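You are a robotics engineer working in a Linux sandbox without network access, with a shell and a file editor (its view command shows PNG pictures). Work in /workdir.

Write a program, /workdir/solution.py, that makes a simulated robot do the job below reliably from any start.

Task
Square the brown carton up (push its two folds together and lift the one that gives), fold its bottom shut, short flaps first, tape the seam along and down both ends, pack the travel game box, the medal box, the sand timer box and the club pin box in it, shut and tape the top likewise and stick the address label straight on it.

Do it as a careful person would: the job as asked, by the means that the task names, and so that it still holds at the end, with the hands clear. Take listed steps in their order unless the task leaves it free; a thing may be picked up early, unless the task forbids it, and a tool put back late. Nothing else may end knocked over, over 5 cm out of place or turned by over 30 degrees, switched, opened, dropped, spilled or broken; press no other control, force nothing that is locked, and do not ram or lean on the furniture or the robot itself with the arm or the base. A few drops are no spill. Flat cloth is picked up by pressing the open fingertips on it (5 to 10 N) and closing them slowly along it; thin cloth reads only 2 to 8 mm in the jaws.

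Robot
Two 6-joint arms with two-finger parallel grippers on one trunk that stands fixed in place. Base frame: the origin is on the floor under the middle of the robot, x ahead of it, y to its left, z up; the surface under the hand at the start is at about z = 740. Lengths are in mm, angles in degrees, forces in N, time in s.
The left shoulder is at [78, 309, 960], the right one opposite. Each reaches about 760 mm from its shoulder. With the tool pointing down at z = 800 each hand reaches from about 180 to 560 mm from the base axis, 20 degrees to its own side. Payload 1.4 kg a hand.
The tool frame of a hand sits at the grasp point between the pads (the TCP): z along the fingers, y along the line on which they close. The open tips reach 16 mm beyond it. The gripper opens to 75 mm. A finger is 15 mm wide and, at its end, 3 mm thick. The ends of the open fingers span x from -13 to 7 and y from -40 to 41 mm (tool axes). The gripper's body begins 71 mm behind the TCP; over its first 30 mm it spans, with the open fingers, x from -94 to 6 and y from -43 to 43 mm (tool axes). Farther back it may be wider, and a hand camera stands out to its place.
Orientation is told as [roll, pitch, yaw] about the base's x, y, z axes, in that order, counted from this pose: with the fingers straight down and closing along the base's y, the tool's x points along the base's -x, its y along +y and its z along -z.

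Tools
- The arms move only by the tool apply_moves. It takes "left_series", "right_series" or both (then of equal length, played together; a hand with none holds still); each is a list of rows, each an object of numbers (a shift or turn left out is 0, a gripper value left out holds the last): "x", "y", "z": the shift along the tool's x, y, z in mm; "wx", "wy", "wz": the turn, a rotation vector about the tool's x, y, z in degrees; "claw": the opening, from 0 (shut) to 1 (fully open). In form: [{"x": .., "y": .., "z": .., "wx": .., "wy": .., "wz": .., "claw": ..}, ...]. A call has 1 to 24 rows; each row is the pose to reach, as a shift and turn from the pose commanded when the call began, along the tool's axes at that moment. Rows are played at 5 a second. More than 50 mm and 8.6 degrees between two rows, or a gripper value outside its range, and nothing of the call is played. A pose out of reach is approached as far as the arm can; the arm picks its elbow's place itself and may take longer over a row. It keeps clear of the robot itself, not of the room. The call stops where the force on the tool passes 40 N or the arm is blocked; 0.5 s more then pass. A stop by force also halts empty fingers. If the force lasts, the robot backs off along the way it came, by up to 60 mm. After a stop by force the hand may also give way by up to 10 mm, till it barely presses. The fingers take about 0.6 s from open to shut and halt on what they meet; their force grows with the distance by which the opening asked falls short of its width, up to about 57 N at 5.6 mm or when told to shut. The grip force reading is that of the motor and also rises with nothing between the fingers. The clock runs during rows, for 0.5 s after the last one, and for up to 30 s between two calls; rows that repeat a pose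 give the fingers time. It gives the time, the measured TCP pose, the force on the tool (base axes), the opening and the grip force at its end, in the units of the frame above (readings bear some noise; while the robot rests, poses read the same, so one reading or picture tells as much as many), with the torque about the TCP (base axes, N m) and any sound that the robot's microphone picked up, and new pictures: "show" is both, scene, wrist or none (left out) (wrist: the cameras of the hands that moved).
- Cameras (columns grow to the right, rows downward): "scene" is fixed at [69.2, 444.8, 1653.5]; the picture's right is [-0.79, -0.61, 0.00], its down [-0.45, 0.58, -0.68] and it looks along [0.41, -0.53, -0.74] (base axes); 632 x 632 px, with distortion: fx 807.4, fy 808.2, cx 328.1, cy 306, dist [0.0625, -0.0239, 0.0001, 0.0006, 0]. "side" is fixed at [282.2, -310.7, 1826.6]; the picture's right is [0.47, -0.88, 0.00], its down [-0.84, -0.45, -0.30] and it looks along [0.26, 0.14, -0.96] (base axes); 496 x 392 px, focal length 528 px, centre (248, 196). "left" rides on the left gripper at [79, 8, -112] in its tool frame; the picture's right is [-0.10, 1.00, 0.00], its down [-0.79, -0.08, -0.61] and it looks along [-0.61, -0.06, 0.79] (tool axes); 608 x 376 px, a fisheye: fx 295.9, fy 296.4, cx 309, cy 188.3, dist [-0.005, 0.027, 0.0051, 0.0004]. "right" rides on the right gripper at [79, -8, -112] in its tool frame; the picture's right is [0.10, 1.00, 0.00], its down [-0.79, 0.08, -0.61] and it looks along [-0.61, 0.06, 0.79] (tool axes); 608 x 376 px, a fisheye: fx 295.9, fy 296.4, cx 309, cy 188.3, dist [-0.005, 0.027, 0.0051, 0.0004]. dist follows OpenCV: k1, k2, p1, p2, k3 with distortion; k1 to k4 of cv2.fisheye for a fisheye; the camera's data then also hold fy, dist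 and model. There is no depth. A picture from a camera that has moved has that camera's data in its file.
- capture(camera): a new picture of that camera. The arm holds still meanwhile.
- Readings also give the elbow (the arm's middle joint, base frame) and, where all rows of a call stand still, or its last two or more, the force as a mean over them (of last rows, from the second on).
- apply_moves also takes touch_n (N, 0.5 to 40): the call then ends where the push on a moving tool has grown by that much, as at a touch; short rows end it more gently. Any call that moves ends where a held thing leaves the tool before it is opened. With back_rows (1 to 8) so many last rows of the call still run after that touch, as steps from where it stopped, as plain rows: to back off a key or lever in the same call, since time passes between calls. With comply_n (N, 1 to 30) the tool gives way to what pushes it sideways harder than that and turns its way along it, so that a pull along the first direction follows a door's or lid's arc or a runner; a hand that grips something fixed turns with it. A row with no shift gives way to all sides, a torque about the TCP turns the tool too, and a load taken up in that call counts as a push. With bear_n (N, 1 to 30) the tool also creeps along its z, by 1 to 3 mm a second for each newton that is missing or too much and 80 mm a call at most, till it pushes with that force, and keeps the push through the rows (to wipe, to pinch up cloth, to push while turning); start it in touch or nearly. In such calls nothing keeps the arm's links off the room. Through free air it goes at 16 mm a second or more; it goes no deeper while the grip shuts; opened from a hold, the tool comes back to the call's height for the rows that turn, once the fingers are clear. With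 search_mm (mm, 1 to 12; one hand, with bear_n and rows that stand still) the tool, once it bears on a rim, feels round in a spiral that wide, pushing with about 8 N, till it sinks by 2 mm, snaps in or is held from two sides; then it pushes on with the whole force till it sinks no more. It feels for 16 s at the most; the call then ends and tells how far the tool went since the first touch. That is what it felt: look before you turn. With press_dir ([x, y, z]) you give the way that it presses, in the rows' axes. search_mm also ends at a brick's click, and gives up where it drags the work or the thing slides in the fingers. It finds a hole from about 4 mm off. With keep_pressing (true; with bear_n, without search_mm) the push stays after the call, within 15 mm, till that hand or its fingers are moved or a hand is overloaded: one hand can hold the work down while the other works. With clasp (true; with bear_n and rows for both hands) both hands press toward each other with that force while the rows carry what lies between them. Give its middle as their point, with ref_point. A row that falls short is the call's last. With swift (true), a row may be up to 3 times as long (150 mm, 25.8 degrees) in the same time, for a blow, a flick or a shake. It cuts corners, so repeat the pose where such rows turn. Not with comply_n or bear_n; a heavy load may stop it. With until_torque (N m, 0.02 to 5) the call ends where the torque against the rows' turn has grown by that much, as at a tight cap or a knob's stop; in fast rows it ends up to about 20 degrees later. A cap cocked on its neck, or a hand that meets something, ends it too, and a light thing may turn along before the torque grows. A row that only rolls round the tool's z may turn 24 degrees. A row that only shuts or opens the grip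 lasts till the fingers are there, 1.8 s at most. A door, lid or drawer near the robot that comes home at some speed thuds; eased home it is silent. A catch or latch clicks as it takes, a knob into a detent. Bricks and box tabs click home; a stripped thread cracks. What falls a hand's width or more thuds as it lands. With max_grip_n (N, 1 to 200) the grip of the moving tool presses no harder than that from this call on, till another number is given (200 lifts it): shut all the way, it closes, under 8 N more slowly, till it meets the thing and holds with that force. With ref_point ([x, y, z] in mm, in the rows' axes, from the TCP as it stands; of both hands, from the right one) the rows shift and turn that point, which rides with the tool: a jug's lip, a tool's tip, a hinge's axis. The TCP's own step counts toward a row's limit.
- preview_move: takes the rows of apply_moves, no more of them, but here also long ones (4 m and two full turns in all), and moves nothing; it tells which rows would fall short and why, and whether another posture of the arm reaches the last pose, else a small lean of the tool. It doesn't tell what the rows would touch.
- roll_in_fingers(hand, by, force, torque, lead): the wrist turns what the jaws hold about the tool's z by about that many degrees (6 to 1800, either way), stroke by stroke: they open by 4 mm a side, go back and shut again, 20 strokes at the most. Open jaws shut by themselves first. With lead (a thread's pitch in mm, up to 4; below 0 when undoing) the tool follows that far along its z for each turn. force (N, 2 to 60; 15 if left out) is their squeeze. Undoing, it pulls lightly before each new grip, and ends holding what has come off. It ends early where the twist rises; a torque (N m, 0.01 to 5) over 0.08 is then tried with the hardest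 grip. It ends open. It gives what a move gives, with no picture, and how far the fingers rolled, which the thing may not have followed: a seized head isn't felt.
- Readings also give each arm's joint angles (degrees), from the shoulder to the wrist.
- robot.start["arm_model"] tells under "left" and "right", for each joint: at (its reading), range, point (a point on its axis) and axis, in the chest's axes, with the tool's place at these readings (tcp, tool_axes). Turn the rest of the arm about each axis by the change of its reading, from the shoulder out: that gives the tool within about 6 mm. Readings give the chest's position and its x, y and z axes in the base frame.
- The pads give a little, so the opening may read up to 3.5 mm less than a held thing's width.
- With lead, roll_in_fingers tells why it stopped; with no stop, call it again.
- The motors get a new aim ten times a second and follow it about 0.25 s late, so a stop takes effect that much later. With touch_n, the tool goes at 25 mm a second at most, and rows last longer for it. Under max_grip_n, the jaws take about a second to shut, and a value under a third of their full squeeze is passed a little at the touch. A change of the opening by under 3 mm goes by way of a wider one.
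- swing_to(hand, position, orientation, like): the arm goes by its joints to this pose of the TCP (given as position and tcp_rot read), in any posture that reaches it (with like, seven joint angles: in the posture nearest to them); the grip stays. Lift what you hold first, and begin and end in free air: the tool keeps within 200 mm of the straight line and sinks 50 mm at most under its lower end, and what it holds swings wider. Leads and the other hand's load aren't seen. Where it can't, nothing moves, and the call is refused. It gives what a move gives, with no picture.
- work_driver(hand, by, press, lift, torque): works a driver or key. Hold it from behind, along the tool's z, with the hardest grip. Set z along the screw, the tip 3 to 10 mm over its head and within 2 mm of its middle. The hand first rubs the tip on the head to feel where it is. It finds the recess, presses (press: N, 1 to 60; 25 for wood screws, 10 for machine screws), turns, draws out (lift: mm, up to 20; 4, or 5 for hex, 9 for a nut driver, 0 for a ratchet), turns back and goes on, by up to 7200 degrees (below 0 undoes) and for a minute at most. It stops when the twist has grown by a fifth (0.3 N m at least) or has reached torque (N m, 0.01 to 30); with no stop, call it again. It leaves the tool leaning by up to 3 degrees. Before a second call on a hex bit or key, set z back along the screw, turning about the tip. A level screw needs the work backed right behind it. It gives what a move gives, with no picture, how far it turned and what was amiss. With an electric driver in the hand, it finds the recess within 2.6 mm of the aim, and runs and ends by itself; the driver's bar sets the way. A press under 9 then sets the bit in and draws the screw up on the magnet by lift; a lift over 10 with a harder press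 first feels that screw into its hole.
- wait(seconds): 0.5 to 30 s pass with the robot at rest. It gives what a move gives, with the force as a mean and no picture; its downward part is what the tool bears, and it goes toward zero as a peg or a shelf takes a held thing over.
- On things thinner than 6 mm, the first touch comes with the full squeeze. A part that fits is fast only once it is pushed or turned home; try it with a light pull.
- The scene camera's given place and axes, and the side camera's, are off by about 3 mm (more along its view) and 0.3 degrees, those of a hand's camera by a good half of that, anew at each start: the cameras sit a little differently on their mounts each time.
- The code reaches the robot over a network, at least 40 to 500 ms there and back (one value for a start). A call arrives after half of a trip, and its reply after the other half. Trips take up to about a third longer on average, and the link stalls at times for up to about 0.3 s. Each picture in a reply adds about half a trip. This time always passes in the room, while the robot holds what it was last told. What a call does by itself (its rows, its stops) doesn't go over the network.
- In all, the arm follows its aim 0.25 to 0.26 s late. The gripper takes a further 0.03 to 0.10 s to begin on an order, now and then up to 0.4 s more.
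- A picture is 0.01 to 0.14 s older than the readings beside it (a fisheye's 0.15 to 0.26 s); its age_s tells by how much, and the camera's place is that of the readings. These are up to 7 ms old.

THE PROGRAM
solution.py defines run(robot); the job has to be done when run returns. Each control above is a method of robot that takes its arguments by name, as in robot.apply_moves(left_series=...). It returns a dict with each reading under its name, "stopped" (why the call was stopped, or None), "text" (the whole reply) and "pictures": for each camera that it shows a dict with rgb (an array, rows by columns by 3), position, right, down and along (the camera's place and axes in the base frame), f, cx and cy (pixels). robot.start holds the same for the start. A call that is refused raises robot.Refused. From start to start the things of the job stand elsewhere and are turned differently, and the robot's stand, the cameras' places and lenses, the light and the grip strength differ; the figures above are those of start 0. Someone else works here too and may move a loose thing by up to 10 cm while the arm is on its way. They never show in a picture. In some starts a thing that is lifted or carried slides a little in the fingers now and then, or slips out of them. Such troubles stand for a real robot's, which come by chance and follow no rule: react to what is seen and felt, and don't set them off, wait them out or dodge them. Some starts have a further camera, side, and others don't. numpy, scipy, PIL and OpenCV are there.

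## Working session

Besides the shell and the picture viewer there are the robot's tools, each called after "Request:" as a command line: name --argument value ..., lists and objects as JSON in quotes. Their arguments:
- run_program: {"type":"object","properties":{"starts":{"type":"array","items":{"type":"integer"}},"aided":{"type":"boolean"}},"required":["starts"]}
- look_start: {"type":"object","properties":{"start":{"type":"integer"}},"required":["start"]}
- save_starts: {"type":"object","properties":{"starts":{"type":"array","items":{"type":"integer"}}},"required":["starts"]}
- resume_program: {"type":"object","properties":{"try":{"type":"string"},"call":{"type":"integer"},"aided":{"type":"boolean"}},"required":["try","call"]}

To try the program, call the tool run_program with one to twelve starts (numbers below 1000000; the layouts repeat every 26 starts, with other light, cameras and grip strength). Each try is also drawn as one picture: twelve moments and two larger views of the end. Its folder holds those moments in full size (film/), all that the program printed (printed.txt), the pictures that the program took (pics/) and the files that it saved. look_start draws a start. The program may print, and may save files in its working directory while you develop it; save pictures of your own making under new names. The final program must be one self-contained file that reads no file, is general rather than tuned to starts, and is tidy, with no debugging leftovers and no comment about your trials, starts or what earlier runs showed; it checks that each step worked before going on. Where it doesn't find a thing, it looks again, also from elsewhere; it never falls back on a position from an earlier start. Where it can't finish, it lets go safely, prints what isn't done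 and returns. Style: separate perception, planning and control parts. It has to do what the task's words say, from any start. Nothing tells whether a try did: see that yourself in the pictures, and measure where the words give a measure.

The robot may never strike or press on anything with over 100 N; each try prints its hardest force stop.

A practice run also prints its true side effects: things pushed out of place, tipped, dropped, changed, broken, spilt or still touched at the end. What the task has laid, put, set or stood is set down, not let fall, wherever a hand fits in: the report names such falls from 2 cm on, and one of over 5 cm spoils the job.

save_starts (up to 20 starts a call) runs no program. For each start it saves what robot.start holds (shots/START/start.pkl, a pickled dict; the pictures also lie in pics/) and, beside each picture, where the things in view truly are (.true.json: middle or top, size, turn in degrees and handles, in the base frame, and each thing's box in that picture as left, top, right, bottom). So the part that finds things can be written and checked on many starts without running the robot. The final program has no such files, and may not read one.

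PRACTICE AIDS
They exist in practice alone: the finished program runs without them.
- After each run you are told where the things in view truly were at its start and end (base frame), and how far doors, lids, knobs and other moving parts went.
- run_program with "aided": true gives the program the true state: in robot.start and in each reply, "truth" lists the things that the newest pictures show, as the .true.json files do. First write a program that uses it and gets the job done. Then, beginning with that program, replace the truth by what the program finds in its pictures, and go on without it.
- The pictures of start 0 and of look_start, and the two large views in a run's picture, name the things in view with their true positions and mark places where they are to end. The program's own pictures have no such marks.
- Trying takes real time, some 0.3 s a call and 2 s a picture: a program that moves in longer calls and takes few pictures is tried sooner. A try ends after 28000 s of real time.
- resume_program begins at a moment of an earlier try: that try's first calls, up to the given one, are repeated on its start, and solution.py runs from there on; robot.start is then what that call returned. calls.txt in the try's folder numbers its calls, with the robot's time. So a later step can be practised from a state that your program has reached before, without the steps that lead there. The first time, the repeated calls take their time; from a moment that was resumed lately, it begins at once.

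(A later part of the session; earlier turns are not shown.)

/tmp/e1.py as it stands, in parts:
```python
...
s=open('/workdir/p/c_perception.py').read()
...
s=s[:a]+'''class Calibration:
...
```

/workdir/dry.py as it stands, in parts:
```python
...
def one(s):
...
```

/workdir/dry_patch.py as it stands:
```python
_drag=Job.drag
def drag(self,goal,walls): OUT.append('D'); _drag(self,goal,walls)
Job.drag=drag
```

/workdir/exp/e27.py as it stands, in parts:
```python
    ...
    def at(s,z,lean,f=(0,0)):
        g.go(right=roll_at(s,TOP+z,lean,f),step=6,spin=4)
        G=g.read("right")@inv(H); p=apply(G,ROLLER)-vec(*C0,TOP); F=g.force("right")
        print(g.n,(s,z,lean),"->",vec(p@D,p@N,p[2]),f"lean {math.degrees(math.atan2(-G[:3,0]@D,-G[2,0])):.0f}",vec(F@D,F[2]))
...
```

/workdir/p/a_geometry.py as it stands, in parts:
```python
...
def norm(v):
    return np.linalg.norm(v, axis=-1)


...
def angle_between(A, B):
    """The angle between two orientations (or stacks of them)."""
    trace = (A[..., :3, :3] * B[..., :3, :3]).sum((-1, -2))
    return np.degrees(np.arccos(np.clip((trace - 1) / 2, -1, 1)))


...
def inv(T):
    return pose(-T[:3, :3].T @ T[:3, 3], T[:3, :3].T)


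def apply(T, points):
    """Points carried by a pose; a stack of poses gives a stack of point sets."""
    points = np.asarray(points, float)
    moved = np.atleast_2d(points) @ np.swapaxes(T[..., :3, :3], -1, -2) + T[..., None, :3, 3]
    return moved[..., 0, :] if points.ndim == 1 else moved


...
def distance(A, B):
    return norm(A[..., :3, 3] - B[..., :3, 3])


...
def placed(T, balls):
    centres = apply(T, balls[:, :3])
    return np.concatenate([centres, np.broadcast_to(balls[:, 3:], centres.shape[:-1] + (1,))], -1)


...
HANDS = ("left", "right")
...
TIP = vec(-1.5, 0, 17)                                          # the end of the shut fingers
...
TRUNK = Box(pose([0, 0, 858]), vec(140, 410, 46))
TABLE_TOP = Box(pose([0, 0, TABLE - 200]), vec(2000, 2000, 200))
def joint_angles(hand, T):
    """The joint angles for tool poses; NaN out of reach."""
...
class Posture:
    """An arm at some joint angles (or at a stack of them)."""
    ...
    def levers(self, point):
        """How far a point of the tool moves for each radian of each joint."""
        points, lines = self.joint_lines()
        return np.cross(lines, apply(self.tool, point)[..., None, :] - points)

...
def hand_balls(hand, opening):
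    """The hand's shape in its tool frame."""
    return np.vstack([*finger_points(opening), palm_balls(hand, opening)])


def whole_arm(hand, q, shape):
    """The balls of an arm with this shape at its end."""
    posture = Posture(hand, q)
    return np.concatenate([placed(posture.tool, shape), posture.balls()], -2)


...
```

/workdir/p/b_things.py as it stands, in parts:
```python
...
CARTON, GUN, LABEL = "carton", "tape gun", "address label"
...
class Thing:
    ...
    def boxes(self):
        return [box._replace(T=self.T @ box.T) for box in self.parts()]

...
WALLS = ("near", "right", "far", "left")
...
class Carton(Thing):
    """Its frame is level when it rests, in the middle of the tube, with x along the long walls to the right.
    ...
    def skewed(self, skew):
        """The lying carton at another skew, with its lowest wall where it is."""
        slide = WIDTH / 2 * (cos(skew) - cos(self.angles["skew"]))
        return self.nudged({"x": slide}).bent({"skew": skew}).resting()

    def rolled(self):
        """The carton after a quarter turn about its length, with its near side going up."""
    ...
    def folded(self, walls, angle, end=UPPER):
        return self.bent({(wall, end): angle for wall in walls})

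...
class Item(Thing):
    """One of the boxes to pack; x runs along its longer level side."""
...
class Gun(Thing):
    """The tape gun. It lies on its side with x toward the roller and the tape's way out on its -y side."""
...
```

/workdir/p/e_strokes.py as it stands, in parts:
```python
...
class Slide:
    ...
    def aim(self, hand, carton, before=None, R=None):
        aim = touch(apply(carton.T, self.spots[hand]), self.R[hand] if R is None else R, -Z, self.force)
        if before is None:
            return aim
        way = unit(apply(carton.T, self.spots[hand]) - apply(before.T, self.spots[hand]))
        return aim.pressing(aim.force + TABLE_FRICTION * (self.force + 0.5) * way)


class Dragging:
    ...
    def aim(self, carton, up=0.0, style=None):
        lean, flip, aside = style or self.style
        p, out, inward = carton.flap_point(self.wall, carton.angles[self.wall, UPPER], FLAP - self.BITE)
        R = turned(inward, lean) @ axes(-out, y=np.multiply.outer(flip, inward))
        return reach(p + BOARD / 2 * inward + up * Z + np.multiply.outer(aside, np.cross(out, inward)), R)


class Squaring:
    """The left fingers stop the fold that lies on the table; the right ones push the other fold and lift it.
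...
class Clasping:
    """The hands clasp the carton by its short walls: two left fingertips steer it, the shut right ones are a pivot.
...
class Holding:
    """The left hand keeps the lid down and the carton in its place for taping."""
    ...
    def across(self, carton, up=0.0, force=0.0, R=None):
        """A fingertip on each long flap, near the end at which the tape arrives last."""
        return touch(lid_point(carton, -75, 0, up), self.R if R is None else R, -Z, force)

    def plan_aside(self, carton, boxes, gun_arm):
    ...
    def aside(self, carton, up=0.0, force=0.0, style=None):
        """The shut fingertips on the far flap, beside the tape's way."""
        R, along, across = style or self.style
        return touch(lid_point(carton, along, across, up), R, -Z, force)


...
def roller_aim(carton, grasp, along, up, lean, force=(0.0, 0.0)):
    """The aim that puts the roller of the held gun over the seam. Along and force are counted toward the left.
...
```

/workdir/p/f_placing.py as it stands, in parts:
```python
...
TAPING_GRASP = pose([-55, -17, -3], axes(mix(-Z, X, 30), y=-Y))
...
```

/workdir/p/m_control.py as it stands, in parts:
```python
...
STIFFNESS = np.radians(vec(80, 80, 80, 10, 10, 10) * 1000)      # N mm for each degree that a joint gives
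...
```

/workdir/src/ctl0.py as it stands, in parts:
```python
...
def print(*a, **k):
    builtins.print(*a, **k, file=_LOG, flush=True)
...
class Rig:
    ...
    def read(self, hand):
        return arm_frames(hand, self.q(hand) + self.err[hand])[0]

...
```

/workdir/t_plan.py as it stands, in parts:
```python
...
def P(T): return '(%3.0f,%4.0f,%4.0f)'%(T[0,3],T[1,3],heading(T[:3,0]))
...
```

```bash
cd /workdir; f(){ sed 's/array//g; s/  */ /g' runs/054_start$1/log.txt | awk -F'[][]' -v a=$2 -v b=$3 '$2>=a && $2<=b' | grep -Ev "done, cpu|locate|learnt${4}" | cut -c1-${W:-175}; }; echo 27; f 27 262 380 '| fold [0-9]' ; echo 30; f 30 472 545; echo 37; f 37 440 480
```

```text
27
[263] TEXT ['stopped in row 2 (right hand): the held thing left the tool; the commanded pose is now the measured one']
[265] TEXT ['stopped in row 2 (right hand): the held thing left the tool; the commanded pose is now the measured one']
[267] TEXT ['stopped in row 2 (right hand): the held thing left the tool; the commanded pose is now the measured one']
[268] pinch [ 0.8 0.5 -1. ] [ 0.1 0.2 -0.8] 14.1
[269] [ 390. -159. 866.] -56.0 fbf-6 ftf1 kbf-14 ktf1 kw92 lbf163 ltf0 lw88 rbf59
[275] truth [ 389. -157.5 866. ] -56.0 fbf-6 ftf1 kbf-14 kw93 lbf110 lw87 rbf59 rtf0 rw87
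[279] crease 25 [ 2.8 -0.9 1.6] [ 0.3 -0.3 -1.6]
[280] crease 0 [ 3.6 -0.5 1.6] [ 0.4 -0.5 -2.6]
[281] crease -20 [0.2 1.2 1.2] [ 0.3 -0.2 -2.7]
[282] crease -36.0 [ 0.4 1.3 -1.1] [ 0.4 -0.1 -2.7]
[285] TEXT ['stopped in row 2 (right hand): the held thing left the tool; the commanded pose is now the measured one']
[287] TEXT ['stopped in row 2 (right hand): the held thing left the tool; the commanded pose is now the measured one']
[288] pinch [-0.6 0.3 -1.9] [ 0.1 -0.1 -0.6] 13.3
[289] [ 390. -161. 866.5] -54.0 fbf-6 ftf1 kbf-14 ktf1 kw93 lbf99 rbf164 rtf0 rw87
[297] truth [ 393. -163. 866.] -55.0 fbf-6 ftf1 kbf-14 kw93 lbf99 ltf0 lw87 rbf100 rw87
[297] == 4 fold the long flaps of the bottom t=536
[302] truth [ 393. -163. 866.] -55.0 fbf-6 ftf1 kbf-14 ktf1 kw93 lbf99 lw87 rbf100 rw87
[306] fold -7 (([ 7.9, 5.1, -6.7]), ([-2.7, -1.7, -0.2])) (([-3.7, -1.5, -4.2]), ([2.6, 2. , 0.2]))
[321] [ 391.5 -168.5 866. ] -56.0 fbf-4 ftf3 kbf90 ktf1 kw93 lbf99 lw87 rbf99 rw87
[337] [ 399. -161.5 866. ] -57.0 fbf90 ftf0 kbf53 ktf3 kw93 lbf99 lw87 rbf99 rw87
[344] truth [ 400. -161.5 866. ] -57.0 fbf53 ftf0 kbf53 kw92 lbf99 ltf0 lw88 rbf99 rw88
[344] == 5 tape the bottom t=613
[347] truth []
[350] pick miss [ 1.1 0.2 -0.1]
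[351] width 22.0 22.0
[354] held as meant: 0.85
[354] truth [] seen (([ 469. , -597.7, 815.8]), ([-0.8, -0.7, -1.4, 1. ]), ([-0.4, 1.5, -0.6]))
[359] put miss [-1.6 -4.7 2.4]
[364] truth []
[370] truth [ 400. -161.5 866. ] -57.0 fbf53 ftf0 kbf53 kw92 lbf99 ltf0 lw88 rbf99 rw88
[379] TEXT ['stopped in row 2 (left hand): the arm was blocked (hand on something outside); the commanded pose is now the measured one']
[379] TROUBLE tape:2458 > servo:1948 > move:1940 > play:1905 > send:1923 stopped in row 2 (left hand): the arm was blocked (hand on something outside); the commanded pose is n
[379] FAILED attempt:2597 AssertionError()
30
[472] truth [ 389.5 -152. 866. ] -56.0 fbf53 ftf1 kbf53 kw93 lbf97 ltf0 lw87 rbf99 rw87
[472] == 5 tape the bottom t=768
[475] truth []
[480] pick miss [1.7 2.1 2. ]
[481] width 21.9 22.0
[483] travel right miss [ 6.5 -5.9 9.4] 1.9
[484] held as meant: 0.45
[484] held: turn 28 shift 16.0,24.0 support 0.29
[484] truth [] seen (([ 464.1, -589.6, 804.8]), ([-0., 0., 0., 1.]), ([0., 0., 0.]))
[489] put miss [ 4.2 -2.7 5.7]
[494] truth []
[500] truth [ 389.5 -152. 866. ] -56.0 fbf53 ftf1 kbf53 kw93 lbf97 ltf0 lw87 rbf99 rw87
[509] hold [-1.5 -0.9 2.2] [ -1.7 2. -10.1]
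[512] truth [ 389.5 -151. 866. ] -56.0 fbf90 ftf1 kbf90 ktf1 kw93 lbf97 ltf0 lw87 rbf99
[515] truth []
[520] pick miss [ 1.2 -0.3 -6.1]
[521] width 21.9 22.0
[523] held as meant: 0.84
[523] truth [] seen (([ 466.1, -593.2, 824.4]), ([-0.3, -0.5, -0.8, 1. ]), ([-0.1, 0. , 1.1]))
[526] held as meant: 0.93
[526] truth [] seen (([ 518. , -327.8, 1001.7]), ([ 0. , -0.4, -0.8, 1. ]), ([-0.3, 0.4, 0.7]))
[528] TEXT ['heard: rip']
[528] tape (-126, -55, 0, (5, 0)) [-2.4 3.7 -0.9] [-2.4 4.8 -1.2] [-0.5 -0.6 2.4]
[529] TEXT ['heard: rip']
[529] tape (-126, -30, 0, (5, 1)) [-2.5 2.6 -3.5] [-2.2 4.9 -0.3] [-0.3 -0.9 2.7]
[530] TEXT ['heard: rip']
[530] tape (-124, 24, 0, (0, 1)) [-4.9 0.6 -1.2] [-0.2 0.2 0.7] [-0.5 -0.6 2.4]
[531] TEXT ['heard: rip']
[531] tape (-95, 12.5, 0, (1, -6)) [ 16.1 -11.5 4.9] [-0. 0.3 -6.1] [-0.3 -0.9 2.7]
[532] TEXT ['heard: rip']
[532] tape (-60, 12.5, 0, (1, -6)) [-1.1 -1.2 4.2] [-0.3 0.5 -6.6] [-0.3 -0.9 2.7]
[533] TEXT ['heard: rip']
[533] tape (-20, 12.5, 0, (1, -6)) [-0.7 1. 4. ] [ 0. 0.9 -7.1] [-0.3 -0.9 2.7]
[534] TEXT ['heard: rip']
[534] tape (20, 12.5, 0, (1, -6)) [ 0.3 -0.2 3.5] [-0.1 0.7 -6.6] [-0.3 -0.9 2.7]
[537] TEXT ['heard: rip']
[537] tape (60, 12.5, 0, (1, -6)) [-0.5 -1.8 3.3] [ 0.1 0.8 -7.2] [ 0.5 -1.4 -0.3]
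[538] TEXT ['heard: rip']
[538] tape (100, 12.5, 0, (1, -6)) [ 0.8 -0.7 3.3] [-0.2 0.5 -6.3] [ 1.2 -0.8 -0.3]
[541] TEXT ['heard: snap, rip']
[542] TEXT ['right hand out of reach, approached as far as the arm can: row 2 (row 2: the arm would meet the other arm; short by 8.0 mm and 3.0 degrees)']
[542] TROUBLE tape:2467 > lay_tape:2503 > stroke:2479 > servo:1948 > move:1940 > play:1905 > send:1923 a row was out of reach
[542] FAILED attempt:2597 AssertionError()
37
[445] hold [ 0.1 -0.6 2.7] [ -0.5 0.7 -11.7]
[448] truth [ 419.5 -173. 866. ] -57.0 fbf90 ftf1 kbf89 ktf1 kw93 lbf96 ltf0 lw87 rbf98
[451] truth []
[454] pick miss [-1.4 1.9 -6.4]
[455] width 21.8 22.0
[457] held as meant: 0.86
[457] truth [] seen (([ 468.7, -570.4, 818.8]), ([ 0.9, -0. , -1.6, 1. ]), ([ 0.3, -0.8, 0.3]))
[460] held as meant: 0.95
[460] truth [] seen (([ 524.4, -357.5, 1003.8]), ([ 0.1, -0.2, -1. , 1. ]), ([-0. , 0.5, 0.9]))
[462] tape (-126, -55, 0, (5, 0)) [-0.8 1.6 -1. ] [-2.2 4.6 -1.1] [ 0.5 -1.1 3.8]
[463] TEXT ['heard: rip']
[463] tape (-126, -30, 0, (5, 1)) [-1.4 1.2 -2.7] [-2.1 4.7 -0.3] [ 0.5 -1.1 3.8]
[464] TEXT ['heard: rip']
[464] tape (-124, 24, 0, (0, 1)) [-5.1 2.4 -3.2] [ 0.6 0.6 -0.8] [ 0.2 -0.8 3.5]
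[465] TEXT ['heard: rip']
[465] tape (-95, 12.5, 0, (1, -6)) [ 14. -12. 3.2] [ 0. 0.4 -6.6] [ 0.4 -0.7 3.5]
[466] TEXT ['heard: rip']
[466] tape (-60, 12.5, 0, (1, -6)) [-1.6 0.7 2.8] [ 0.1 0.9 -7.3] [ 0.4 -0.7 3.5]
[467] TEXT ['heard: rip, rip']
[467] tape (-20, 12.5, 0, (1, -6)) [-0.9 -0. 2.2] [ 0.2 1. -7.7] [ 0.7 -0.5 3.5]
[468] TEXT ['heard: rip']
[468] tape (20, 12.5, 0, (1, -6)) [ 1. -1. 2.1] [-0.3 0.5 -6.3] [ 0.7 -0.5 3.5]
[471] TEXT ['heard: rip']
[471] tape (60, 12.5, 0, (1, -6)) [-0.9 -2.3 1.6] [-0.5 0.2 -5.8] [ 3.3 -0.9 -1.8]
[472] TEXT ['heard: rip']
[472] tape (100, 12.5, 0, (1, -6)) [ 1.7 -1.5 1.2] [-0.1 0.3 -6.3] [ 3.3 -0.9 -1.8]
[474] TEXT ['stopped in row 9 (left hand): the arm was blocked (hand on something outside); the commanded pose is now the measured one']
[474] TROUBLE tape:2467 > lay_tape:2502 > move:1940 > play:1905 > send:1923 stopped in row 9 (left hand): the arm was blocked (hand on something outside); the commanded pose i
[474] FAILED attempt:2597 AssertionError()
```

```bash
cd /workdir; ls runs/054_start27; sed -n '375,381p' runs/054_start27/calls.txt | cut -c1-300; grep -l blocked runs/*/log.txt; grep -h -i blocked runs/*/log.txt | cut -c1-200 | head -20
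```

```text
calls.txt
film
film.png
log.txt
pics
printed.txt
solution.py
steps.pkl
views.pkl
375 651.4 s apply_moves
376 652.4 s apply_moves
377 653.4 s apply_moves
378 654.4 s apply_moves
379 655.8 s apply_moves
runs/045_start26/log.txt
runs/047_start38/log.txt
runs/054_start27/log.txt
runs/054_start37/log.txt
[49] TEXT ['stopped in row 2 (left hand): the arm was blocked (hand on something outside); the commanded pose is now the measured one']
<run_path>.Stopped: stopped in row 2 (left hand): the arm was blocked (hand on something outside); the commanded pose is now the measured one
[246] TEXT ['stopped in row 1 (left hand): the arm was blocked (hand on something outside); the commanded pose is now the measured one']
<run_path>.Stopped: stopped in row 1 (left hand): the arm was blocked (hand on something outside); the commanded pose is now the measured one
[379] TEXT ['stopped in row 2 (left hand): the arm was blocked (hand on something outside); the commanded pose is now the measured one']
[379] TROUBLE tape:2458 > servo:1948 > move:1940 > play:1905 > send:1923 stopped in row 2 (left hand): the arm was blocked (hand on something outside); the commanded pose is now the measured one
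[474] TEXT ['stopped in row 9 (left hand): the arm was blocked (hand on something outside); the commanded pose is now the measured one']
[474] TROUBLE tape:2467 > lay_tape:2502 > move:1940 > play:1905 > send:1923 stopped in row 9 (left hand): the arm was blocked (hand on something outside); the commanded pose is now the measured one
```

```bash
cd /workdir; sed -n '/^class Posture/,$p' p/a_geometry.py; cat pu.py; sed -n 1,40p t_plan.py
```

```text
class Posture:
    """An arm at some joint angles (or at a stack of them)."""

    def __init__(self, hand, q):
        self.side = SIDE[hand]
        out, self.normal = level(-self.side * q[..., 0]), level(90 - self.side * q[..., 0])
        upper = 90 - q[..., 1]
        fore = upper - q[..., 2]
        pitch = fore - q[..., 3]
        self.base = ARM_BASE[hand] + 0 * out
        self.shoulder = self.base + SHOULDER_OUT * out
        self.elbow = self.shoulder + UPPER_ARM * mix(out, Z, upper)
        self.crook = self.elbow + CROOK * mix(out, Z, fore + 90)
        self.hinge = self.elbow + FOREARM * mix(out, Z, fore + FOREARM_BEND)
        self.link, self.over = mix(out, Z, pitch), mix(out, Z, pitch + 90)
        self.wrist = self.hinge + WRIST_LINK * self.link
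        z = mix(self.link, self.normal, self.side * (q[..., 4] - 90))
        R = axes(z, x=mix(-self.over, np.cross(self.over, z), -self.side * q[..., 5]))
        self.tool = pose(self.wrist - R @ WRIST_IN_TOOL, R)

    def joint_lines(self):
        """A point on each joint's axis, and that axis."""
        points = [self.base, self.shoulder, self.elbow, self.hinge, self.wrist, self.wrist]
        lines = [-self.side * Z + 0 * self.base, self.normal, self.normal, self.normal, self.side * self.over,
                 -self.side * self.tool[..., :3, 2]]
        return np.stack(points, -2), np.stack(lines, -2)

    def levers(self, point):
        """How far a point of the tool moves for each radian of each joint."""
        points, lines = self.joint_lines()
        return np.cross(lines, apply(self.tool, point)[..., None, :] - points)

    def balls(self):
        rods = [(0.75 * self.shoulder + 0.25 * self.elbow, self.elbow, 42, 5), (self.crook, self.hinge, 38, 8),
                (self.wrist + 40 * self.over, self.wrist + 75 * self.over, 34, 2),
                (self.hinge, self.hinge + 50 * self.over + 40 * self.link, 36, 3)]
        return np.stack([np.concatenate([a + (b - a) * share, np.full_like(a[..., :1], radius)], -1)
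                         for a, b, radius, count in rods for share in np.linspace(0, 1, count)], -2)


# A finger that closes toward -y, in slices: z, least x, greatest x, thickness.
FINGER_SLICES = [(17, -7, 4, 3), (8, -14, 4.5, 5.5), (0, -20, 5, 8), (-12, -31, 5.5, 11.5), (-25, -42, 6, 15),
                 (-35, -56, 7, 18), (-45, -70, 7.5, 21), (-54, -94, 8, 24)]
FINGER = np.vstack([rod((x0, y, z), (x1, y, z), 0, 21) for z, x0, x1, thick in FINGER_SLICES for y in (0, thick)])
RAIL = rod((-86, 0, -68), (0, 0, -68), 8, 22)
PALM = np.vstack([rod((x, -33, -76), (x, 33, -76), 12, 22) for x in (-83, -56, -30, -3)]
                 + [rod((-44, 0, -112), (-44, 0, -185), 30, 25), rod((-10, 0, -120), (65, 0, -120), 7, 15)])
MIRROR = vec(1, -1, 1, 1)


def finger_points(opening):
    finger = FINGER + [0, opening / 2, 0, 0]
    return finger, finger * MIRROR


def palm_balls(hand, opening):
    rail = RAIL + [0, max(35.0, opening / 2 + 16), 0, 0]
    return np.vstack([rail, rail * MIRROR, PALM, [[85, 8 * SIDE[hand], -117, 17]]])


def hand_balls(hand, opening):
    """The hand's shape in its tool frame."""
    return np.vstack([*finger_points(opening), palm_balls(hand, opening)])


def whole_arm(hand, q, shape):
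    """The balls of an arm with this shape at its end."""
    posture = Posture(hand, q)
    return np.concatenate([placed(posture.tool, shape), posture.balls()], -2)


def room_of(hand, q, shape, boxes, other_arm=()):
    """For each row of joint angles, the least distance of the arm from boxes, from itself and from the other arm."""
    balls = whole_arm(hand, q, shape)
    end, upper_arm = balls[:, :len(shape)][:, shape[:, 3] > 0], balls[:, len(shape):len(shape) + 5]
    gaps = norm(end[:, :, None, :3] - upper_arm[:, None, :, :3]) - end[:, :, None, 3] - upper_arm[:, None, :, 3]
    room = np.minimum(gaps.min((1, 2)) - 6, room_to_balls(end, rod(ARM_BASE[hand] - 60 * Z, ARM_BASE[hand] + 20 * Z, 66, 20)))
    if len(other_arm):
        room = np.minimum(room, room_to_balls(balls, other_arm) - 8)
    return np.minimum(room, room_to_boxes(balls, boxes))


import sys,os,json,glob,pickle,time
def log(*a): print(*a)
for _f in sorted(glob.glob('/workdir/p/[a-y]_*.py')): exec(compile(open(_f).read().replace('#D ','' if os.environ.get('D') and _f[11] in os.environ['D'] else '#'),_f,'exec'))
np.set_printoptions(precision=1,suppress=True,linewidth=180)
def show(ims,cols=2,scale=1):
    ims=[cv2.resize(i,None,fx=scale,fy=scale,interpolation=cv2.INTER_AREA if scale<1 else cv2.INTER_CUBIC) for i in ims]
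    rows=[ims[i:i+cols] for i in range(0,len(ims),cols)]
    rows=[np.hstack([np.pad(i,((0,max(j.shape[0] for j in r)-i.shape[0]),(0,0),(0,0))) for i in r]) for r in rows]
    W=max(r.shape[1] for r in rows)
    cv2.imwrite('/workdir/view/a.jpg',np.vstack([np.pad(r,((0,0),(0,W-r.shape[1]),(0,0))) for r in rows]),[cv2.IMWRITE_JPEG_QUALITY,90])
def overlay(v,things,zoom=1,mask=True,tag=''):
    im=cv2.resize(v.rgb[:,:,::-1].copy(),None,fx=zoom,fy=zoom,interpolation=cv2.INTER_CUBIC)
    if mask:
        cs,_=cv2.findContours(np.uint8(v.blind),cv2.RETR_LIST,cv2.CHAIN_APPROX_SIMPLE); cv2.drawContours(im,[(c*zoom).astype(np.int32) for c in cs],-1,(255,255,0),1)
    for t in things:
        if t is None: continue
        for u in (v.project(outline(t,v).points)+.5)*zoom-.5:
            if np.abs(u).max()<3000: cv2.circle(im,(int(u[0]*8),int(u[1]*8)),7,(255,0,255),-1,cv2.LINE_AA,3)
    cv2.putText(im,str(tag),(4,16),0,.55,(0,0,255),2)
    return im
def start_views(s,cams=('scene','side','left','right')):
    S=pickle.load(open(f'/workdir/shots/{s}/start.pkl','rb')); cal=Calibration()
    J={h:np.delete(S[h+'_joint angles'],2) for h in HANDS}
    return [View(c,S['pictures'][c],J,{h:(75,np.zeros((0,4))) for h in HANDS},cal) for c in cams]
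def start_truth(s):
    T={}
    for c in ('scene','side','left','right'): T.update({t['name']:t for t in json.load(open(f'/workdir/shots/{s%26}/pics/000_{c}.true.json'))['things']})
    return T
def true_place(T,n):
    if n not in T: return None
    t=T[n]; c=vec(*t['centre']); yaw=t['yaw']
    if n=='brown carton': c=c+75*level(yaw)
    if n=='address label': yaw+=90
    return c,yaw
def err(thing,T,n):
    if thing is None: return 'NONE'.ljust(12)
    p=true_place(T,n)
    if p is None: return '?'.ljust(12)
    d=thing.centre-p[0]; return f"{d[0]:3.0f},{d[1]:3.0f},{wrap(thing.yaw-p[1],180 if 'box' in n else 360):3.0f} "
def run_views(d,cal=None,fresh=False):
    d=glob.glob(f'/workdir/runs/{d}*')[0]; out=[]; f=open(d+'/views.pkl','rb'); metas=[]
    while True:
        try: metas.append(pickle.load(f))
        except EOFError: break
    files=sorted(p for p in glob.glob(d+'/pics/*.png') if not os.path.basename(p).startswith('000'))
    files.sort(key=lambda p:int(os.path.basename(p).split('_')[0]))
    for m,p in zip(metas,files[-len(metas):] if len(files)>=len(metas) else files):
        assert p.endswith(m['camera']+'.png'),(p,m['camera']); m['file']=p
    return metas
def load_view(m,cal=None):
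    if cal is None: cal=Calibration(); cal.errors,cal.firmness=m["errors"][0].copy(),m["errors"][1].astype(float); cal.accept()
    d=json.load(open(m['file'][:-4]+'.json')); d['rgb']=cv2.imread(m['file'])[:,:,::-1].copy()
    return View(m['camera'],d,m['joints'],m['shapes'],cal)
def cached44(s):
    o=pickle.load(open('/workdir/cache44.pkl','rb'))[s]; M=run_views(f'044_start{s}'); cal=Calibration(); cal.errors=o['err']; V=[load_view(m,cal) for m in M]
    for v,e in zip(V,o['own']): v.own_error=e; v.update()
    return V,Carton(0,0,0).changed(T=o['c']),Gun(o['g']),Label(o['l'])
def exec_dev():
    for _f in sorted(glob.glob('/workdir/p/[a-y]_*.py')): exec(compile(open(_f).read().replace('#D ',''),_f,'exec'),globals())

def meta(run,n): return [m for m in run_views(run) if m['n']==n][0]
def pic(run,n): return cv2.imread(meta(run,n)['file'])
def views_at(run,n):
    M=run_views(run); first=[m for m in M if m['n']==n][0]['first']; M=[m for m in M if m['first']==first]
    v=load_view(M[0]); return [v]+[load_view(m,v.calibration) for m in M[1:]]
def state(run,n):
    src=open('/workdir/p/z_dev.py').read(); exec(src[src.index('def _unpack'):src.index('def run(')],globals())
    return _unpack(pickle.load(open(glob.glob(f'/workdir/runs/{run}*')[0]+'/steps.pkl','rb'))[n])[1]
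exec(open('t_p1.py').read().split("if __name__")[0])
L=pickle.load(open('layouts.pkl','rb'))
def layout(s):
    o=L[s]; edge=245 if s==25 else o['tb'][0]
    bare=np.ones((len(MAP_X),len(MAP_Y)),bool); bare[:,MAP_Y>340]=False; bare[MAP_X>edge+450]=False
    walls=[Box(pose([edge+450+155,-290,TABLE]),vec(155,190,260))]
    things={'carton':Carton(*o['c']),'gun':Gun(o['g']),'label':Label(o['l']),**{n:Item(n,T) for n,T in o['its'].items()}}
    return things,Table(edge,bare,walls)
def P(T): return '(%3.0f,%4.0f,%4.0f)'%(T[0,3],T[1,3],heading(T[:3,0]))
def one(s):
    th,tb=layout(s); out=[f'{s:2d}']; t0=time.process_time()
    def boxes(*wo): return [TRUNK,TABLE_TOP]+tb.walls+[b for n,t in th.items() if n not in wo for b in t.obstacles()]
    try:
        fixed=boxes('carton',*Item.SIZES)
        W=work_place(th['carton'],th['label'],tb,fixed); out.append('W'+P(W.T))
        flat=squaring_place(th['carton'],W,tb,fixed); moved=distance(flat.T,th['carton'].T)>1 or abs(flat.yaw-th['carton'].yaw)>1
        out.append('S'+P(th['carton'].T)+('->'+P(flat.T) if moved else ''))
        keep=squaring_zones(th['carton'],flat,W)+[work_zone(W)]
        for n in Item.SIZES:
            if room_to_boxes(placed(th[n].T,body(th[n])),keep)<0:
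                tr=parking(th[n],tb,boxes(n),keep,ARMS); th[n]=th[n].changed(T=tr.path[-1]); out.append(f'park {n[:5]} {tr.hand[0]}{tr.cost:.0f}')
        if moved: Slide(th['carton'],flat,boxes('carton'))
        th['carton']=W
        g=th['gun']; m=joint_margin(joint_angles('right',g.T@TAPING_GRASP)); out.append(f'gun m{m:.0f}')
        if m<6:
            tr=turning_gun(g,tb,boxes('gun'),[work_zone(W)],ARMS); out.append(f'{P(tr.path[-1])}c{tr.cost:.0f}')
        c=W.folded(WALLS,90,LOWER).resting(); th['carton']=c; packed={}
        for n in Item.SIZES:
            o=n[:5]
            for k in range(4):
                tr,fin=packing(th[n],c,packed,tb,boxes(n,'carton'),ARMS); th[n]=th[n].changed(T=tr.path[-1]); o+=f' {tr.hand[0]}{tr.cost:.0f}'
                if fin: break
            else: o+='!!'
            packed[n]=th[n]; out.append(o)
    except Trouble as e: out.append('FAIL '+str(e))
    print(*out,f'{time.process_time()-t0:.0f}s',flush=True)
if __name__=='__main__':
    for s in eval(sys.argv[1]): one(s)
```

```bash
cd /workdir; cat > t_blk.py <<'E'
from pu import *
def off(hand,aim,tag):
    q=joint_angles(hand,aim.T); P=Posture(hand,q); dq=P.levers(aim.point)@aim.force/STIFFNESS; C=Posture(hand,q+dq).tool
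    print(tag,hand,'F',aim.force,'dq',dq,'dist %.0f ang %.0f'%(distance(C,aim.T),angle_between(C,aim.T)),'tipdist %.0f'%norm(apply(C,TIP)-apply(aim.T,TIP)),'q',q, 'tau',(dq*STIFFNESS/1000))
B=[TRUNK,TABLE_TOP]
for xy in ((400,-161),(419,-173),(389,-152)):
    c=Carton(0,0,0).skewed(90).rolled().at(*xy,-57).folded(WALLS,90)
    h=Holding(c,B); off('left',h.across(c,0,13),'across')
    beside = [(20, 12, 0), (100, 12, 0), (100, 12, 30), (100, 12, 52), (132, 12, 52), (126, -60, 52), (130, -60, 35)]
    shape=np.vstack([hand_balls('right',22),placed(inv(TAPING_GRASP),Gun.BALLS)])
    gun_arm = whole_arm("right", joint_angles("right", np.array([roller_aim(c,TAPING_GRASP,*place).T for place in beside])), shape)
    LAST=[]; h.plan_aside(c,B,np.vstack(gun_arm)); off('left',h.aside(c,0,15),'aside'); print('   z',h.style[0][:,2],'x',h.style[0][:,0],h.style[1:])
f=Carton(364,-267,-88); s=Squaring(f,B)
for h in HANDS: off(h,s.aim(h,f,7),'square'); off(h,s.aim(h,f,7,1.3),'square 21N')
E
OMP_NUM_THREADS=1 timeout 100 python3 t_blk.py; grep -n "15\|aside\|Kpose" exp/e27.py | head -20
```

```text
across left F [ -0.  -0. -13.] dq [ 0.   4.4  3.6 11.   0.4 -0. ] dist 101 ang 19 tipdist 106 q [ 52.1  19.7 100.9  14.5  86.6  -3.4] tau [ 0.   6.2  5.1  1.9  0.1 -0. ]
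aside left F [ -0.  -0. -15.] dq [ 0.   5.6  4.  11.2  6.8 -2.4] dist 116 ang 21 tipdist 121 q [34.9 36.3 86.7  6.9 51.2 17.3] tau [ 0.   7.9  5.5  2.   1.2 -0.4]
   z [ 0.1 -0.9 -0.5] x [-0.8  0.2 -0.6] (np.float64(-20.0), np.float64(56.0))
across left F [ -0.  -0. -13.] dq [ 0.   4.6  3.6 11.   0.5 -0. ] dist 103 ang 19 tipdist 109 q [51.1 24.1 94.6 16.4 85.8 -4.2] tau [ 0.   6.5  5.1  1.9  0.1 -0. ]
aside left F [ -0.  -0. -15.] dq [ 0.   5.8  4.  11.4  7.2  0. ] dist 119 ang 22 tipdist 123 q [ 33.5  41.5  82.1   4.1  34.1 -32.6] tau [0.  8.2 5.5 2.  1.3 0. ]
   z [-0.1 -0.9 -0.3] x [ 0.   0.3 -0.9] (np.float64(-20.0), np.float64(56.0))
across left F [ -0.  -0. -13.] dq [ 0.   4.3  3.6 11.   0.4  0. ] dist 99 ang 19 tipdist 105 q [ 52.6  16.8 104.8  13.5  86.9  -3.1] tau [0.  6.  5.  1.9 0.1 0. ]
aside left F [ -0.  -0. -15.] dq [ 0.   5.5  3.9 11.3  7.2  0. ] dist 112 ang 22 tipdist 116 q [ 33.3  33.9  94.9  -1.   34.  -32.7] tau [0.  7.6 5.4 2.  1.3 0. ]
   z [-0.1 -0.9 -0.3] x [ 0.   0.3 -0.9] (np.float64(-20.0), np.float64(56.0))
square left F [  0.6 -16.   -3. ] dq [  3.3  -0.8  -2.6 -12.7  -7.    3.3] dist 88 ang 17 tipdist 93 q [ 41.7  45.3 104.2   0.3  73.   45.4] tau [ 4.5 -1.1 -3.7 -2.2 -1.2  0.6]
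square 21N left F [  0.7 -20.8  -3. ] dq [  4.2  -1.3  -3.6 -17.   -9.5   4.4] dist 120 ang 24 tipdist 126 q [ 41.7  45.3 104.2   0.3  73.   45.4] tau [ 5.9 -1.8 -5.  -3.  -1.7  0.8]
square right F [-0.6 16.  -0.3] dq [  3.5   1.4   2.4  12.1 -12.9   3.4] dist 87 ang 21 tipdist 93 q [-32.6  50.4  84.5  60.   69.6 -37.3] tau [ 4.9  1.9  3.4  2.1 -2.3  0.6]
square 21N right F [-0.7 20.8 -0.4] dq [  4.5   1.8   3.1  15.8 -16.8   4.4] dist 112 ang 27 tipdist 118 q [-32.6  50.4  84.5  60.   69.6 -37.3] tau [ 6.3  2.5  4.4  2.8 -2.9  0.8]
9:    K=Kpose(420,-172,-50,90,866)
10:    A=g.aim["left"]; g.go(left=Aim(A.T,-15*Z,A.point),step=8)
15:    at(126,-15,50); at(126,-15,50,(-4,0)); at(126,-15,50,(-5.5,0))
18:    for lean in (45,40,35,30,25,20,15,10): at(126+max(0,37-lean)*0.35,-60,lean,(-5.5,0))
20:    at(140,-60,10); at(175,-60,15); at(175,60,15)
21:    g.go(left=[Aim(A.T),shifted(A.T,Z*25),shifted(A.T,vec(-20,120,40))],step=15)
```

View /workdir/runs/054_start30/film.png

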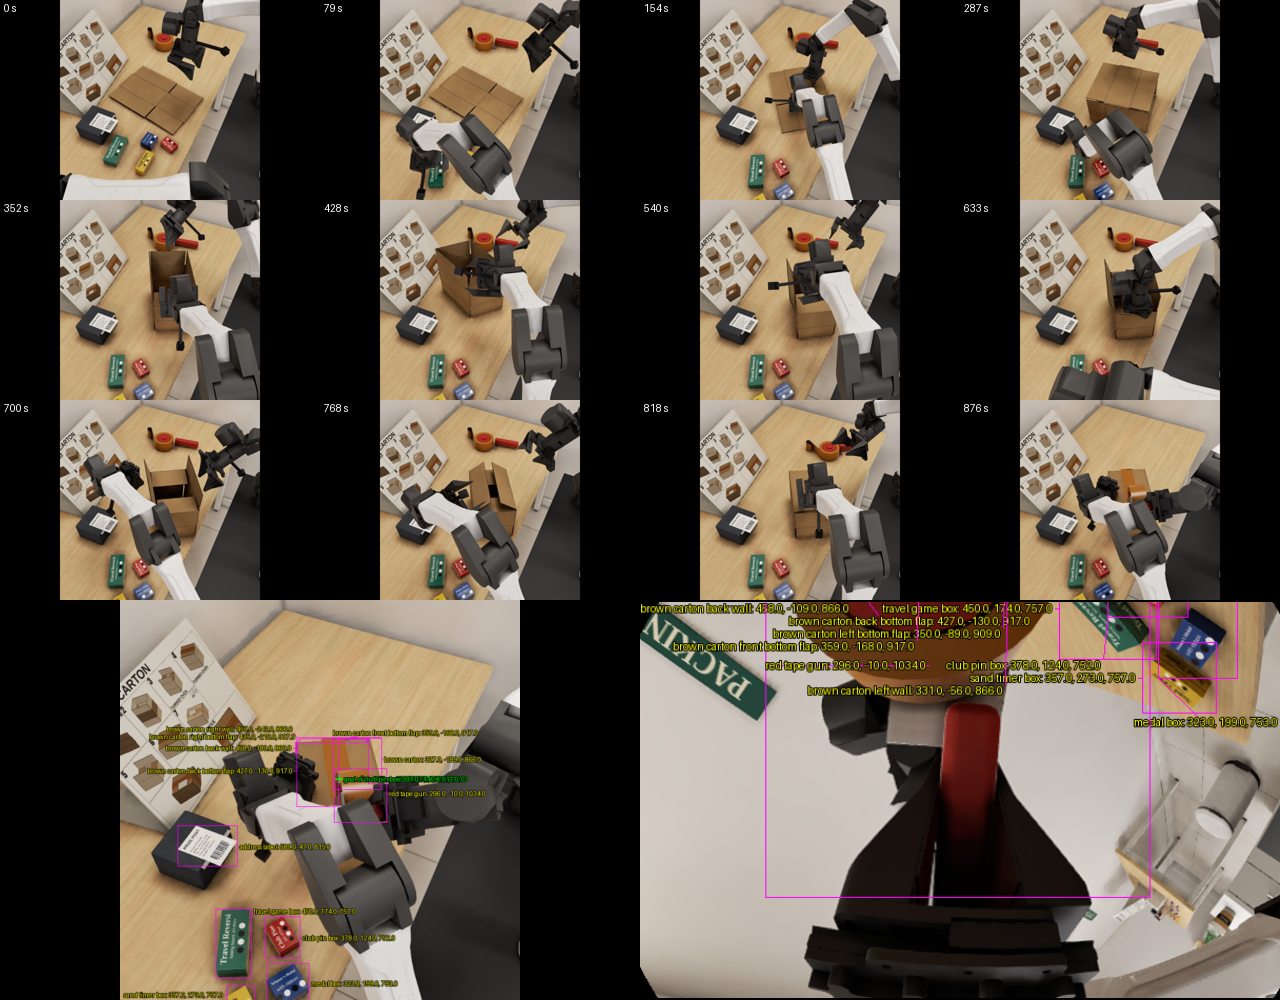

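```bash
cd /workdir; ls runs/054_start30/film; cat exp/e25.py exp/e27.py | cut -c1-220; sed -n '539,543p' runs/054_start30/calls.txt
```

```text
00_0s.png
01_79s.png
02_154s.png
03_287s.png
04_352s.png
05_428s.png
06_540s.png
07_633s.png
08_700s.png
09_768s.png
10_818s.png
11_876s.png
C0=(420,-172); PSI=129.5; TOP=920.5
H=grasp(30,-55,gz=-3); P=apply(inv(H),ROLLER); D=level(PSI); N=np.cross(D,Z)
def roll_at(s,z,lean,f=(0,0)):
    return Aim(gun(C0,PSI,s,z,lean)@H,D*f[0]+Z*f[1],P)
def tapes(g): print([t for t in g.seen.get("truth",[]) if "tape" in t["name"] and "gun" not in t["name"]])
def run(robot):
    g = Rig(robot, state=(35,192))
    KEY=["bottom flap"]
    g.load["right"]=(4.2,apply(inv(H),[20,0,0]))
    K=Kpose(420,-172,-50,90,866)
    BX=Kboxes(K,{(w,-1):90 for w in WALLS})+STUFF19
    L=lambda z,f=0,n=52: tip(vec(*C0,z)+D*0+N*n,[-0.16,-0.93,-0.34],x=[-0.76,0.34,-0.56],point=vec(4,0,17),force=-Z*f)
    travel(g,"left",shifted(L(945).T,[10,70,0]),BX+[(pose([430,-185,1050]),vec(50,50,130))],0)
    g.go(right=[roll_at(100,TOP+12.5,5,(1,-6))],step=6,hold=1); g.tell("top"); g.look("scene",KEY)
    g.go(left=[L(940),L(TOP),L(TOP,9)],step=8,hold=1); g.tell("hold")
    g.go(right=[roll_at(100,TOP+12.5,45,(0,-4)),roll_at(102,TOP+12.5,45,(0,0)),roll_at(110,TOP+16,45),roll_at(132,TOP+12,45),roll_at(132,TOP-15,45)],step=6,spin=4,hold=1); g.tell("corner"); g.look("scene",KEY)
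    g.go(right=[roll_at(126,TOP-15,45),roll_at(126,TOP-15,45,(-3,0))],step=6,hold=1); g.tell("wall"); g.look("scene",KEY)
    g.go(right=[roll_at(126,TOP-70,45,(-3,-1))],step=6,hold=1); g.tell("down"); g.look("scene",KEY)
    for lean in (35,25,15):
        B=vec(131,-27,0); G=gun(C0,PSI,126,TOP-70,lean); over=max(0,113.5-(apply(G,B)-vec(*C0,0))@D)
        g.go(right=[roll_at(126+over,TOP-70,lean,(-3,0))],step=6,spin=3,hold=1); g.tell(f"lean {lean}"); g.look("scene",KEY)
    g.go(right=[roll_at(170,TOP-75,15,(0,0))],step=6,hold=1); g.tell("off"); g.look("scene",KEY); g.look("side"); g.look("right")
C0=(420,-172); PSI=129.5; TOP=920.5
H=grasp(30,-55,gz=-3); P=apply(inv(H),ROLLER); D=level(PSI); N=np.cross(D,Z)
def roll_at(s,z,lean,f=(0,0)):
    return Aim(gun(C0,PSI,s,z,lean)@H,D*f[0]+Z*f[1],P)
def tapes(g): print([t for t in g.seen.get("truth",[]) if "tape" in t["name"] and "gun" not in t["name"]])
def run(robot):
    g = Rig(robot, state=(38,211))
    g.load["right"]=(4.2,apply(inv(H),[20,0,0]))
    K=Kpose(420,-172,-50,90,866)
    A=g.aim["left"]; g.go(left=Aim(A.T,-15*Z,A.point),step=8)
    def at(s,z,lean,f=(0,0)):
        g.go(right=roll_at(s,TOP+z,lean,f),step=6,spin=4)
        G=g.read("right")@inv(H); p=apply(G,ROLLER)-vec(*C0,TOP); F=g.force("right")
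        print(g.n,(s,z,lean),"->",vec(p@D,p@N,p[2]),f"lean {math.degrees(math.atan2(-G[:3,0]@D,-G[2,0])):.0f}",vec(F@D,F[2]))
    at(126,-15,50); at(126,-15,50,(-4,0)); at(126,-15,50,(-5.5,0))
    for z in (-30,-45,-60): at(126,z,50,(-5.5,-1))
    g.look("scene",["flap"])
    for lean in (45,40,35,30,25,20,15,10): at(126+max(0,37-lean)*0.35,-60,lean,(-5.5,0))
    g.look("scene",["flap"])
    at(140,-60,10); at(175,-60,15); at(175,60,15)
    g.go(left=[Aim(A.T),shifted(A.T,Z*25),shifted(A.T,vec(-20,120,40))],step=15)
    BX=Kboxes(K,{(w,-1):90 for w in WALLS})+STUFF19
    G=pose([414,-586,769],turn(Z,10))
    travel(g,"right",shifted(G@H,80*Z),BX,held=placed(inv(H),GUN_BALLS))
    g.go(right=shifted(G@H,3*Z),step=10,hold=1); g.load["right"]=None; g.go(right=G@H); g.grip("right",0.7); g.go(right=shifted(G@H,90*Z),step=20)
    g.look("scene",["gun"])
    travel(g,"left",viewpoint("left",vec(*C0,930)+D*260,vec(*C0,890)+D*113)[1],BX); g.look("left")
    travel(g,"right",viewpoint("right",vec(*C0,990)-D*200-N*100,vec(*C0,900)-D*113)[1],BX+GUN19); g.look("right")
539 867.0 s apply_moves
540 869.4 s apply_moves
541 874.8 s apply_moves
542 875.8 s apply_moves
```

```bash
cd /workdir; python3 -c "
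import cv2,numpy as np
a=cv2.imread('runs/054_start30/film/11_876s.png'); print(a.shape); h=a.shape[0]
b=cv2.imread('runs/054_start37/film/11_796s.png')
c=[cv2.resize(i[int(h*.25):int(h*.65),int(h*.35):int(h*.8)],None,fx=1400/h,fy=1400/h,interpolation=cv2.INTER_CUBIC) for i in (a,b)]
cv2.imwrite('view/a.jpg',np.hstack(c))"; grep -n "class Rig" -A75 src/ctl0.py | grep -n "def go" -A22 | cut -c1-200
```

```text
(400, 640, 3)
```

View /workdir/view/a.jpg

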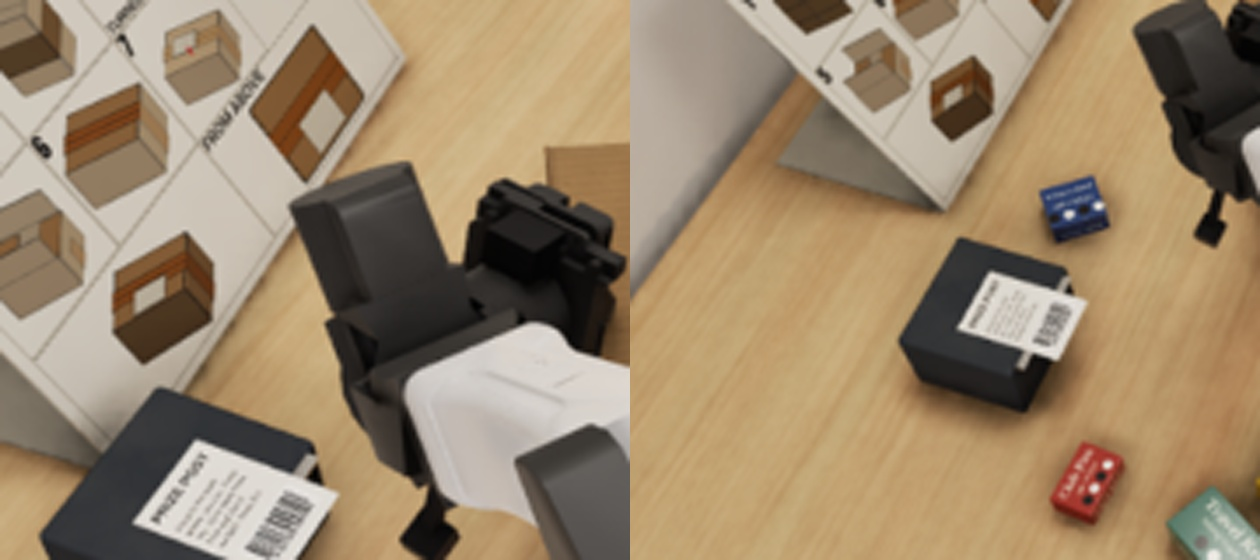

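```bash
cd /workdir; python3 -c "
import cv2,numpy as np
a=cv2.imread('runs/054_start30/film/11_876s.png'); b=cv2.imread('runs/054_start37/film/11_796s.png')
c=[cv2.resize(i[110:260,270:450],None,fx=3,fy=3,interpolation=cv2.INTER_CUBIC) for i in (a,b)]
cv2.imwrite('view/a.jpg',np.hstack(c))"; grep -n "def go" -A16 src/ctl0.py | cut -c1-200; grep -n "^def gun" -A6 src/*.py | cut -c1-220
```

```text
105:    def go(self, left=None, right=None, step=40, spin=7.5, claw=None, hold=0, **options):
106-        goals = {h: [as_aim(a) for a in (g if isinstance(g, list) else [g])] for h, g in (("left", left), ("right", right)) if g is not None}
107-        paths = {h: [] for h in goals}
108-        at = {h: self.aim[h] for h in goals}
109-        for k in range(max(len(g) for g in goals.values())):
110-            to = {h: g[min(k, len(g) - 1)] for h, g in goals.items()}
111-            gaps = np.array([gap(self.command(h, at[h]), self.command(h, to[h])) for h in goals] + [gap(at[h].T, to[h].T) for h in goals])
112-            n = max(1, math.ceil((gaps / [step, spin]).max()))
113-            for h in goals:
114-                paths[h] += [at[h].toward(to[h], (i + 1) / n) for i in range(n)]
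115-            at = to
116-        for h in paths:
117-            paths[h] += [paths[h][-1]] * hold
118-        return self.play(paths, claw, **options)
119-
120-    def joints(self, left=None, right=None, claw=None, hold=0):
121-        paths = {}
src/ctl0.py:188:def gun(c,psi,s,z,lean):
src/ctl0.py-189-    d=level(psi);gx=-Z*cos(lean)-d*sin(lean);gy=-d*cos(lean)+Z*sin(lean)
src/ctl0.py-190-    R=np.column_stack([gx,gy,np.cross(gx,gy)])
src/ctl0.py-191-    return pose(vec(c[0],c[1],z)+d*s-R@ROLLER,R)
```

View /workdir/view/a.jpg

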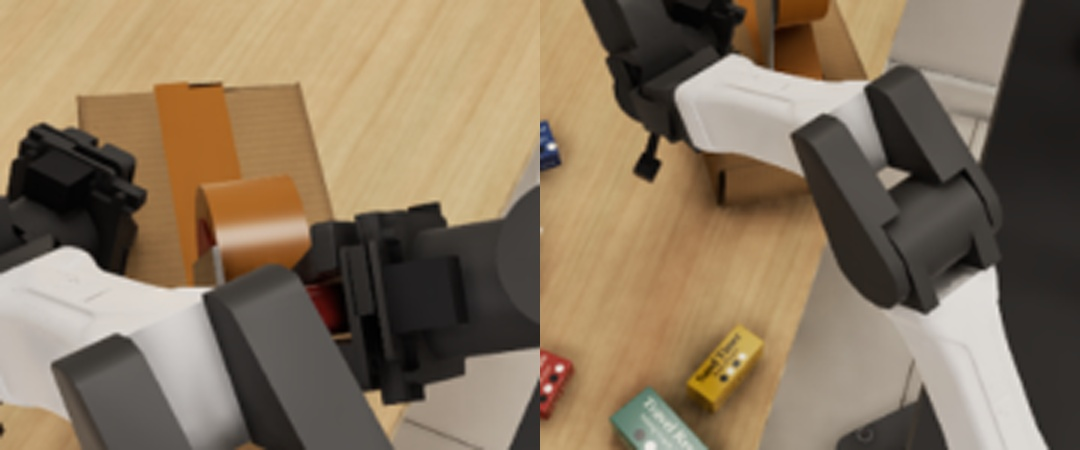

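```bash
cd /workdir; cat > t_cl.py <<'E'
import sys; sys.argv=sys.argv[:1]
exec(open('dry.py').read().split("if __name__")[0])
for s in (2,14):
    job=one(s); c=job.carton; print(c.lying,c.centre,c.yaw,{n:P(t.T) for n,t in job.things.items()})
    for wo in ((),*[(n,) for n in job.things if n!=CARTON],tuple(Item.SIZES)):
        try: print(wo,round(Clasping(c,job.spot,job.boxes(CARTON,*wo),True).cost))
        except Trouble as e: pass
E
OMP_NUM_THREADS=1 timeout 200 python3 t_cl.py | cut -c1-330
```

```text
 2 (410,-170, -57)(410,-170, -85) trL meL D taR taR S(410,-170, -57)(410,-170, -85) FAIL [turn it over] Trouble('the left hand has no room or no reach') <lambda>>turn>roll>planned>__init__>choose:65 | 242 calls 81 pics 547s cpu 6
True [ 410.  -170.   818.5] -85.0 {'carton': '(410,-170, -85)', 'tape gun': '(440,-520,  34)', 'address label': '(557,  58,  23)', 'travel game box': '(510, 175,  30)', 'medal box': '(360, 125,  60)', 'sand timer box': '(281, 183, 102)', 'club pin box': '(408, 209,  37)'}
('medal box',) 21
('travel game box', 'medal box', 'sand timer box', 'club pin box') 21
14 (410,-170, -57)(410,-170, -90) meL clL S(435,-210, -90)(415,-190, -88) D taR taR S(410,-170, -57)(410,-170, -90) FAIL [turn it over] Trouble('the left hand has no room or no reach') <lambda>>turn>roll>planned>__init__>choose:65 | 247 calls 87 pics 560s cpu 7
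True [ 410.  -170.   818.5] -90.0 {'carton': '(410,-170, -90)', 'tape gun': '(440,-545,  34)', 'address label': '(576, 120,   0)', 'travel game box': '(530, 232, 179)', 'medal box': '(310, 200, 150)', 'sand timer box': '(414, 152, -31)', 'club pin box': '(385, 250, 150)'}
('sand timer box',) 21
('travel game box', 'medal box', 'sand timer box', 'club pin box') 21
```

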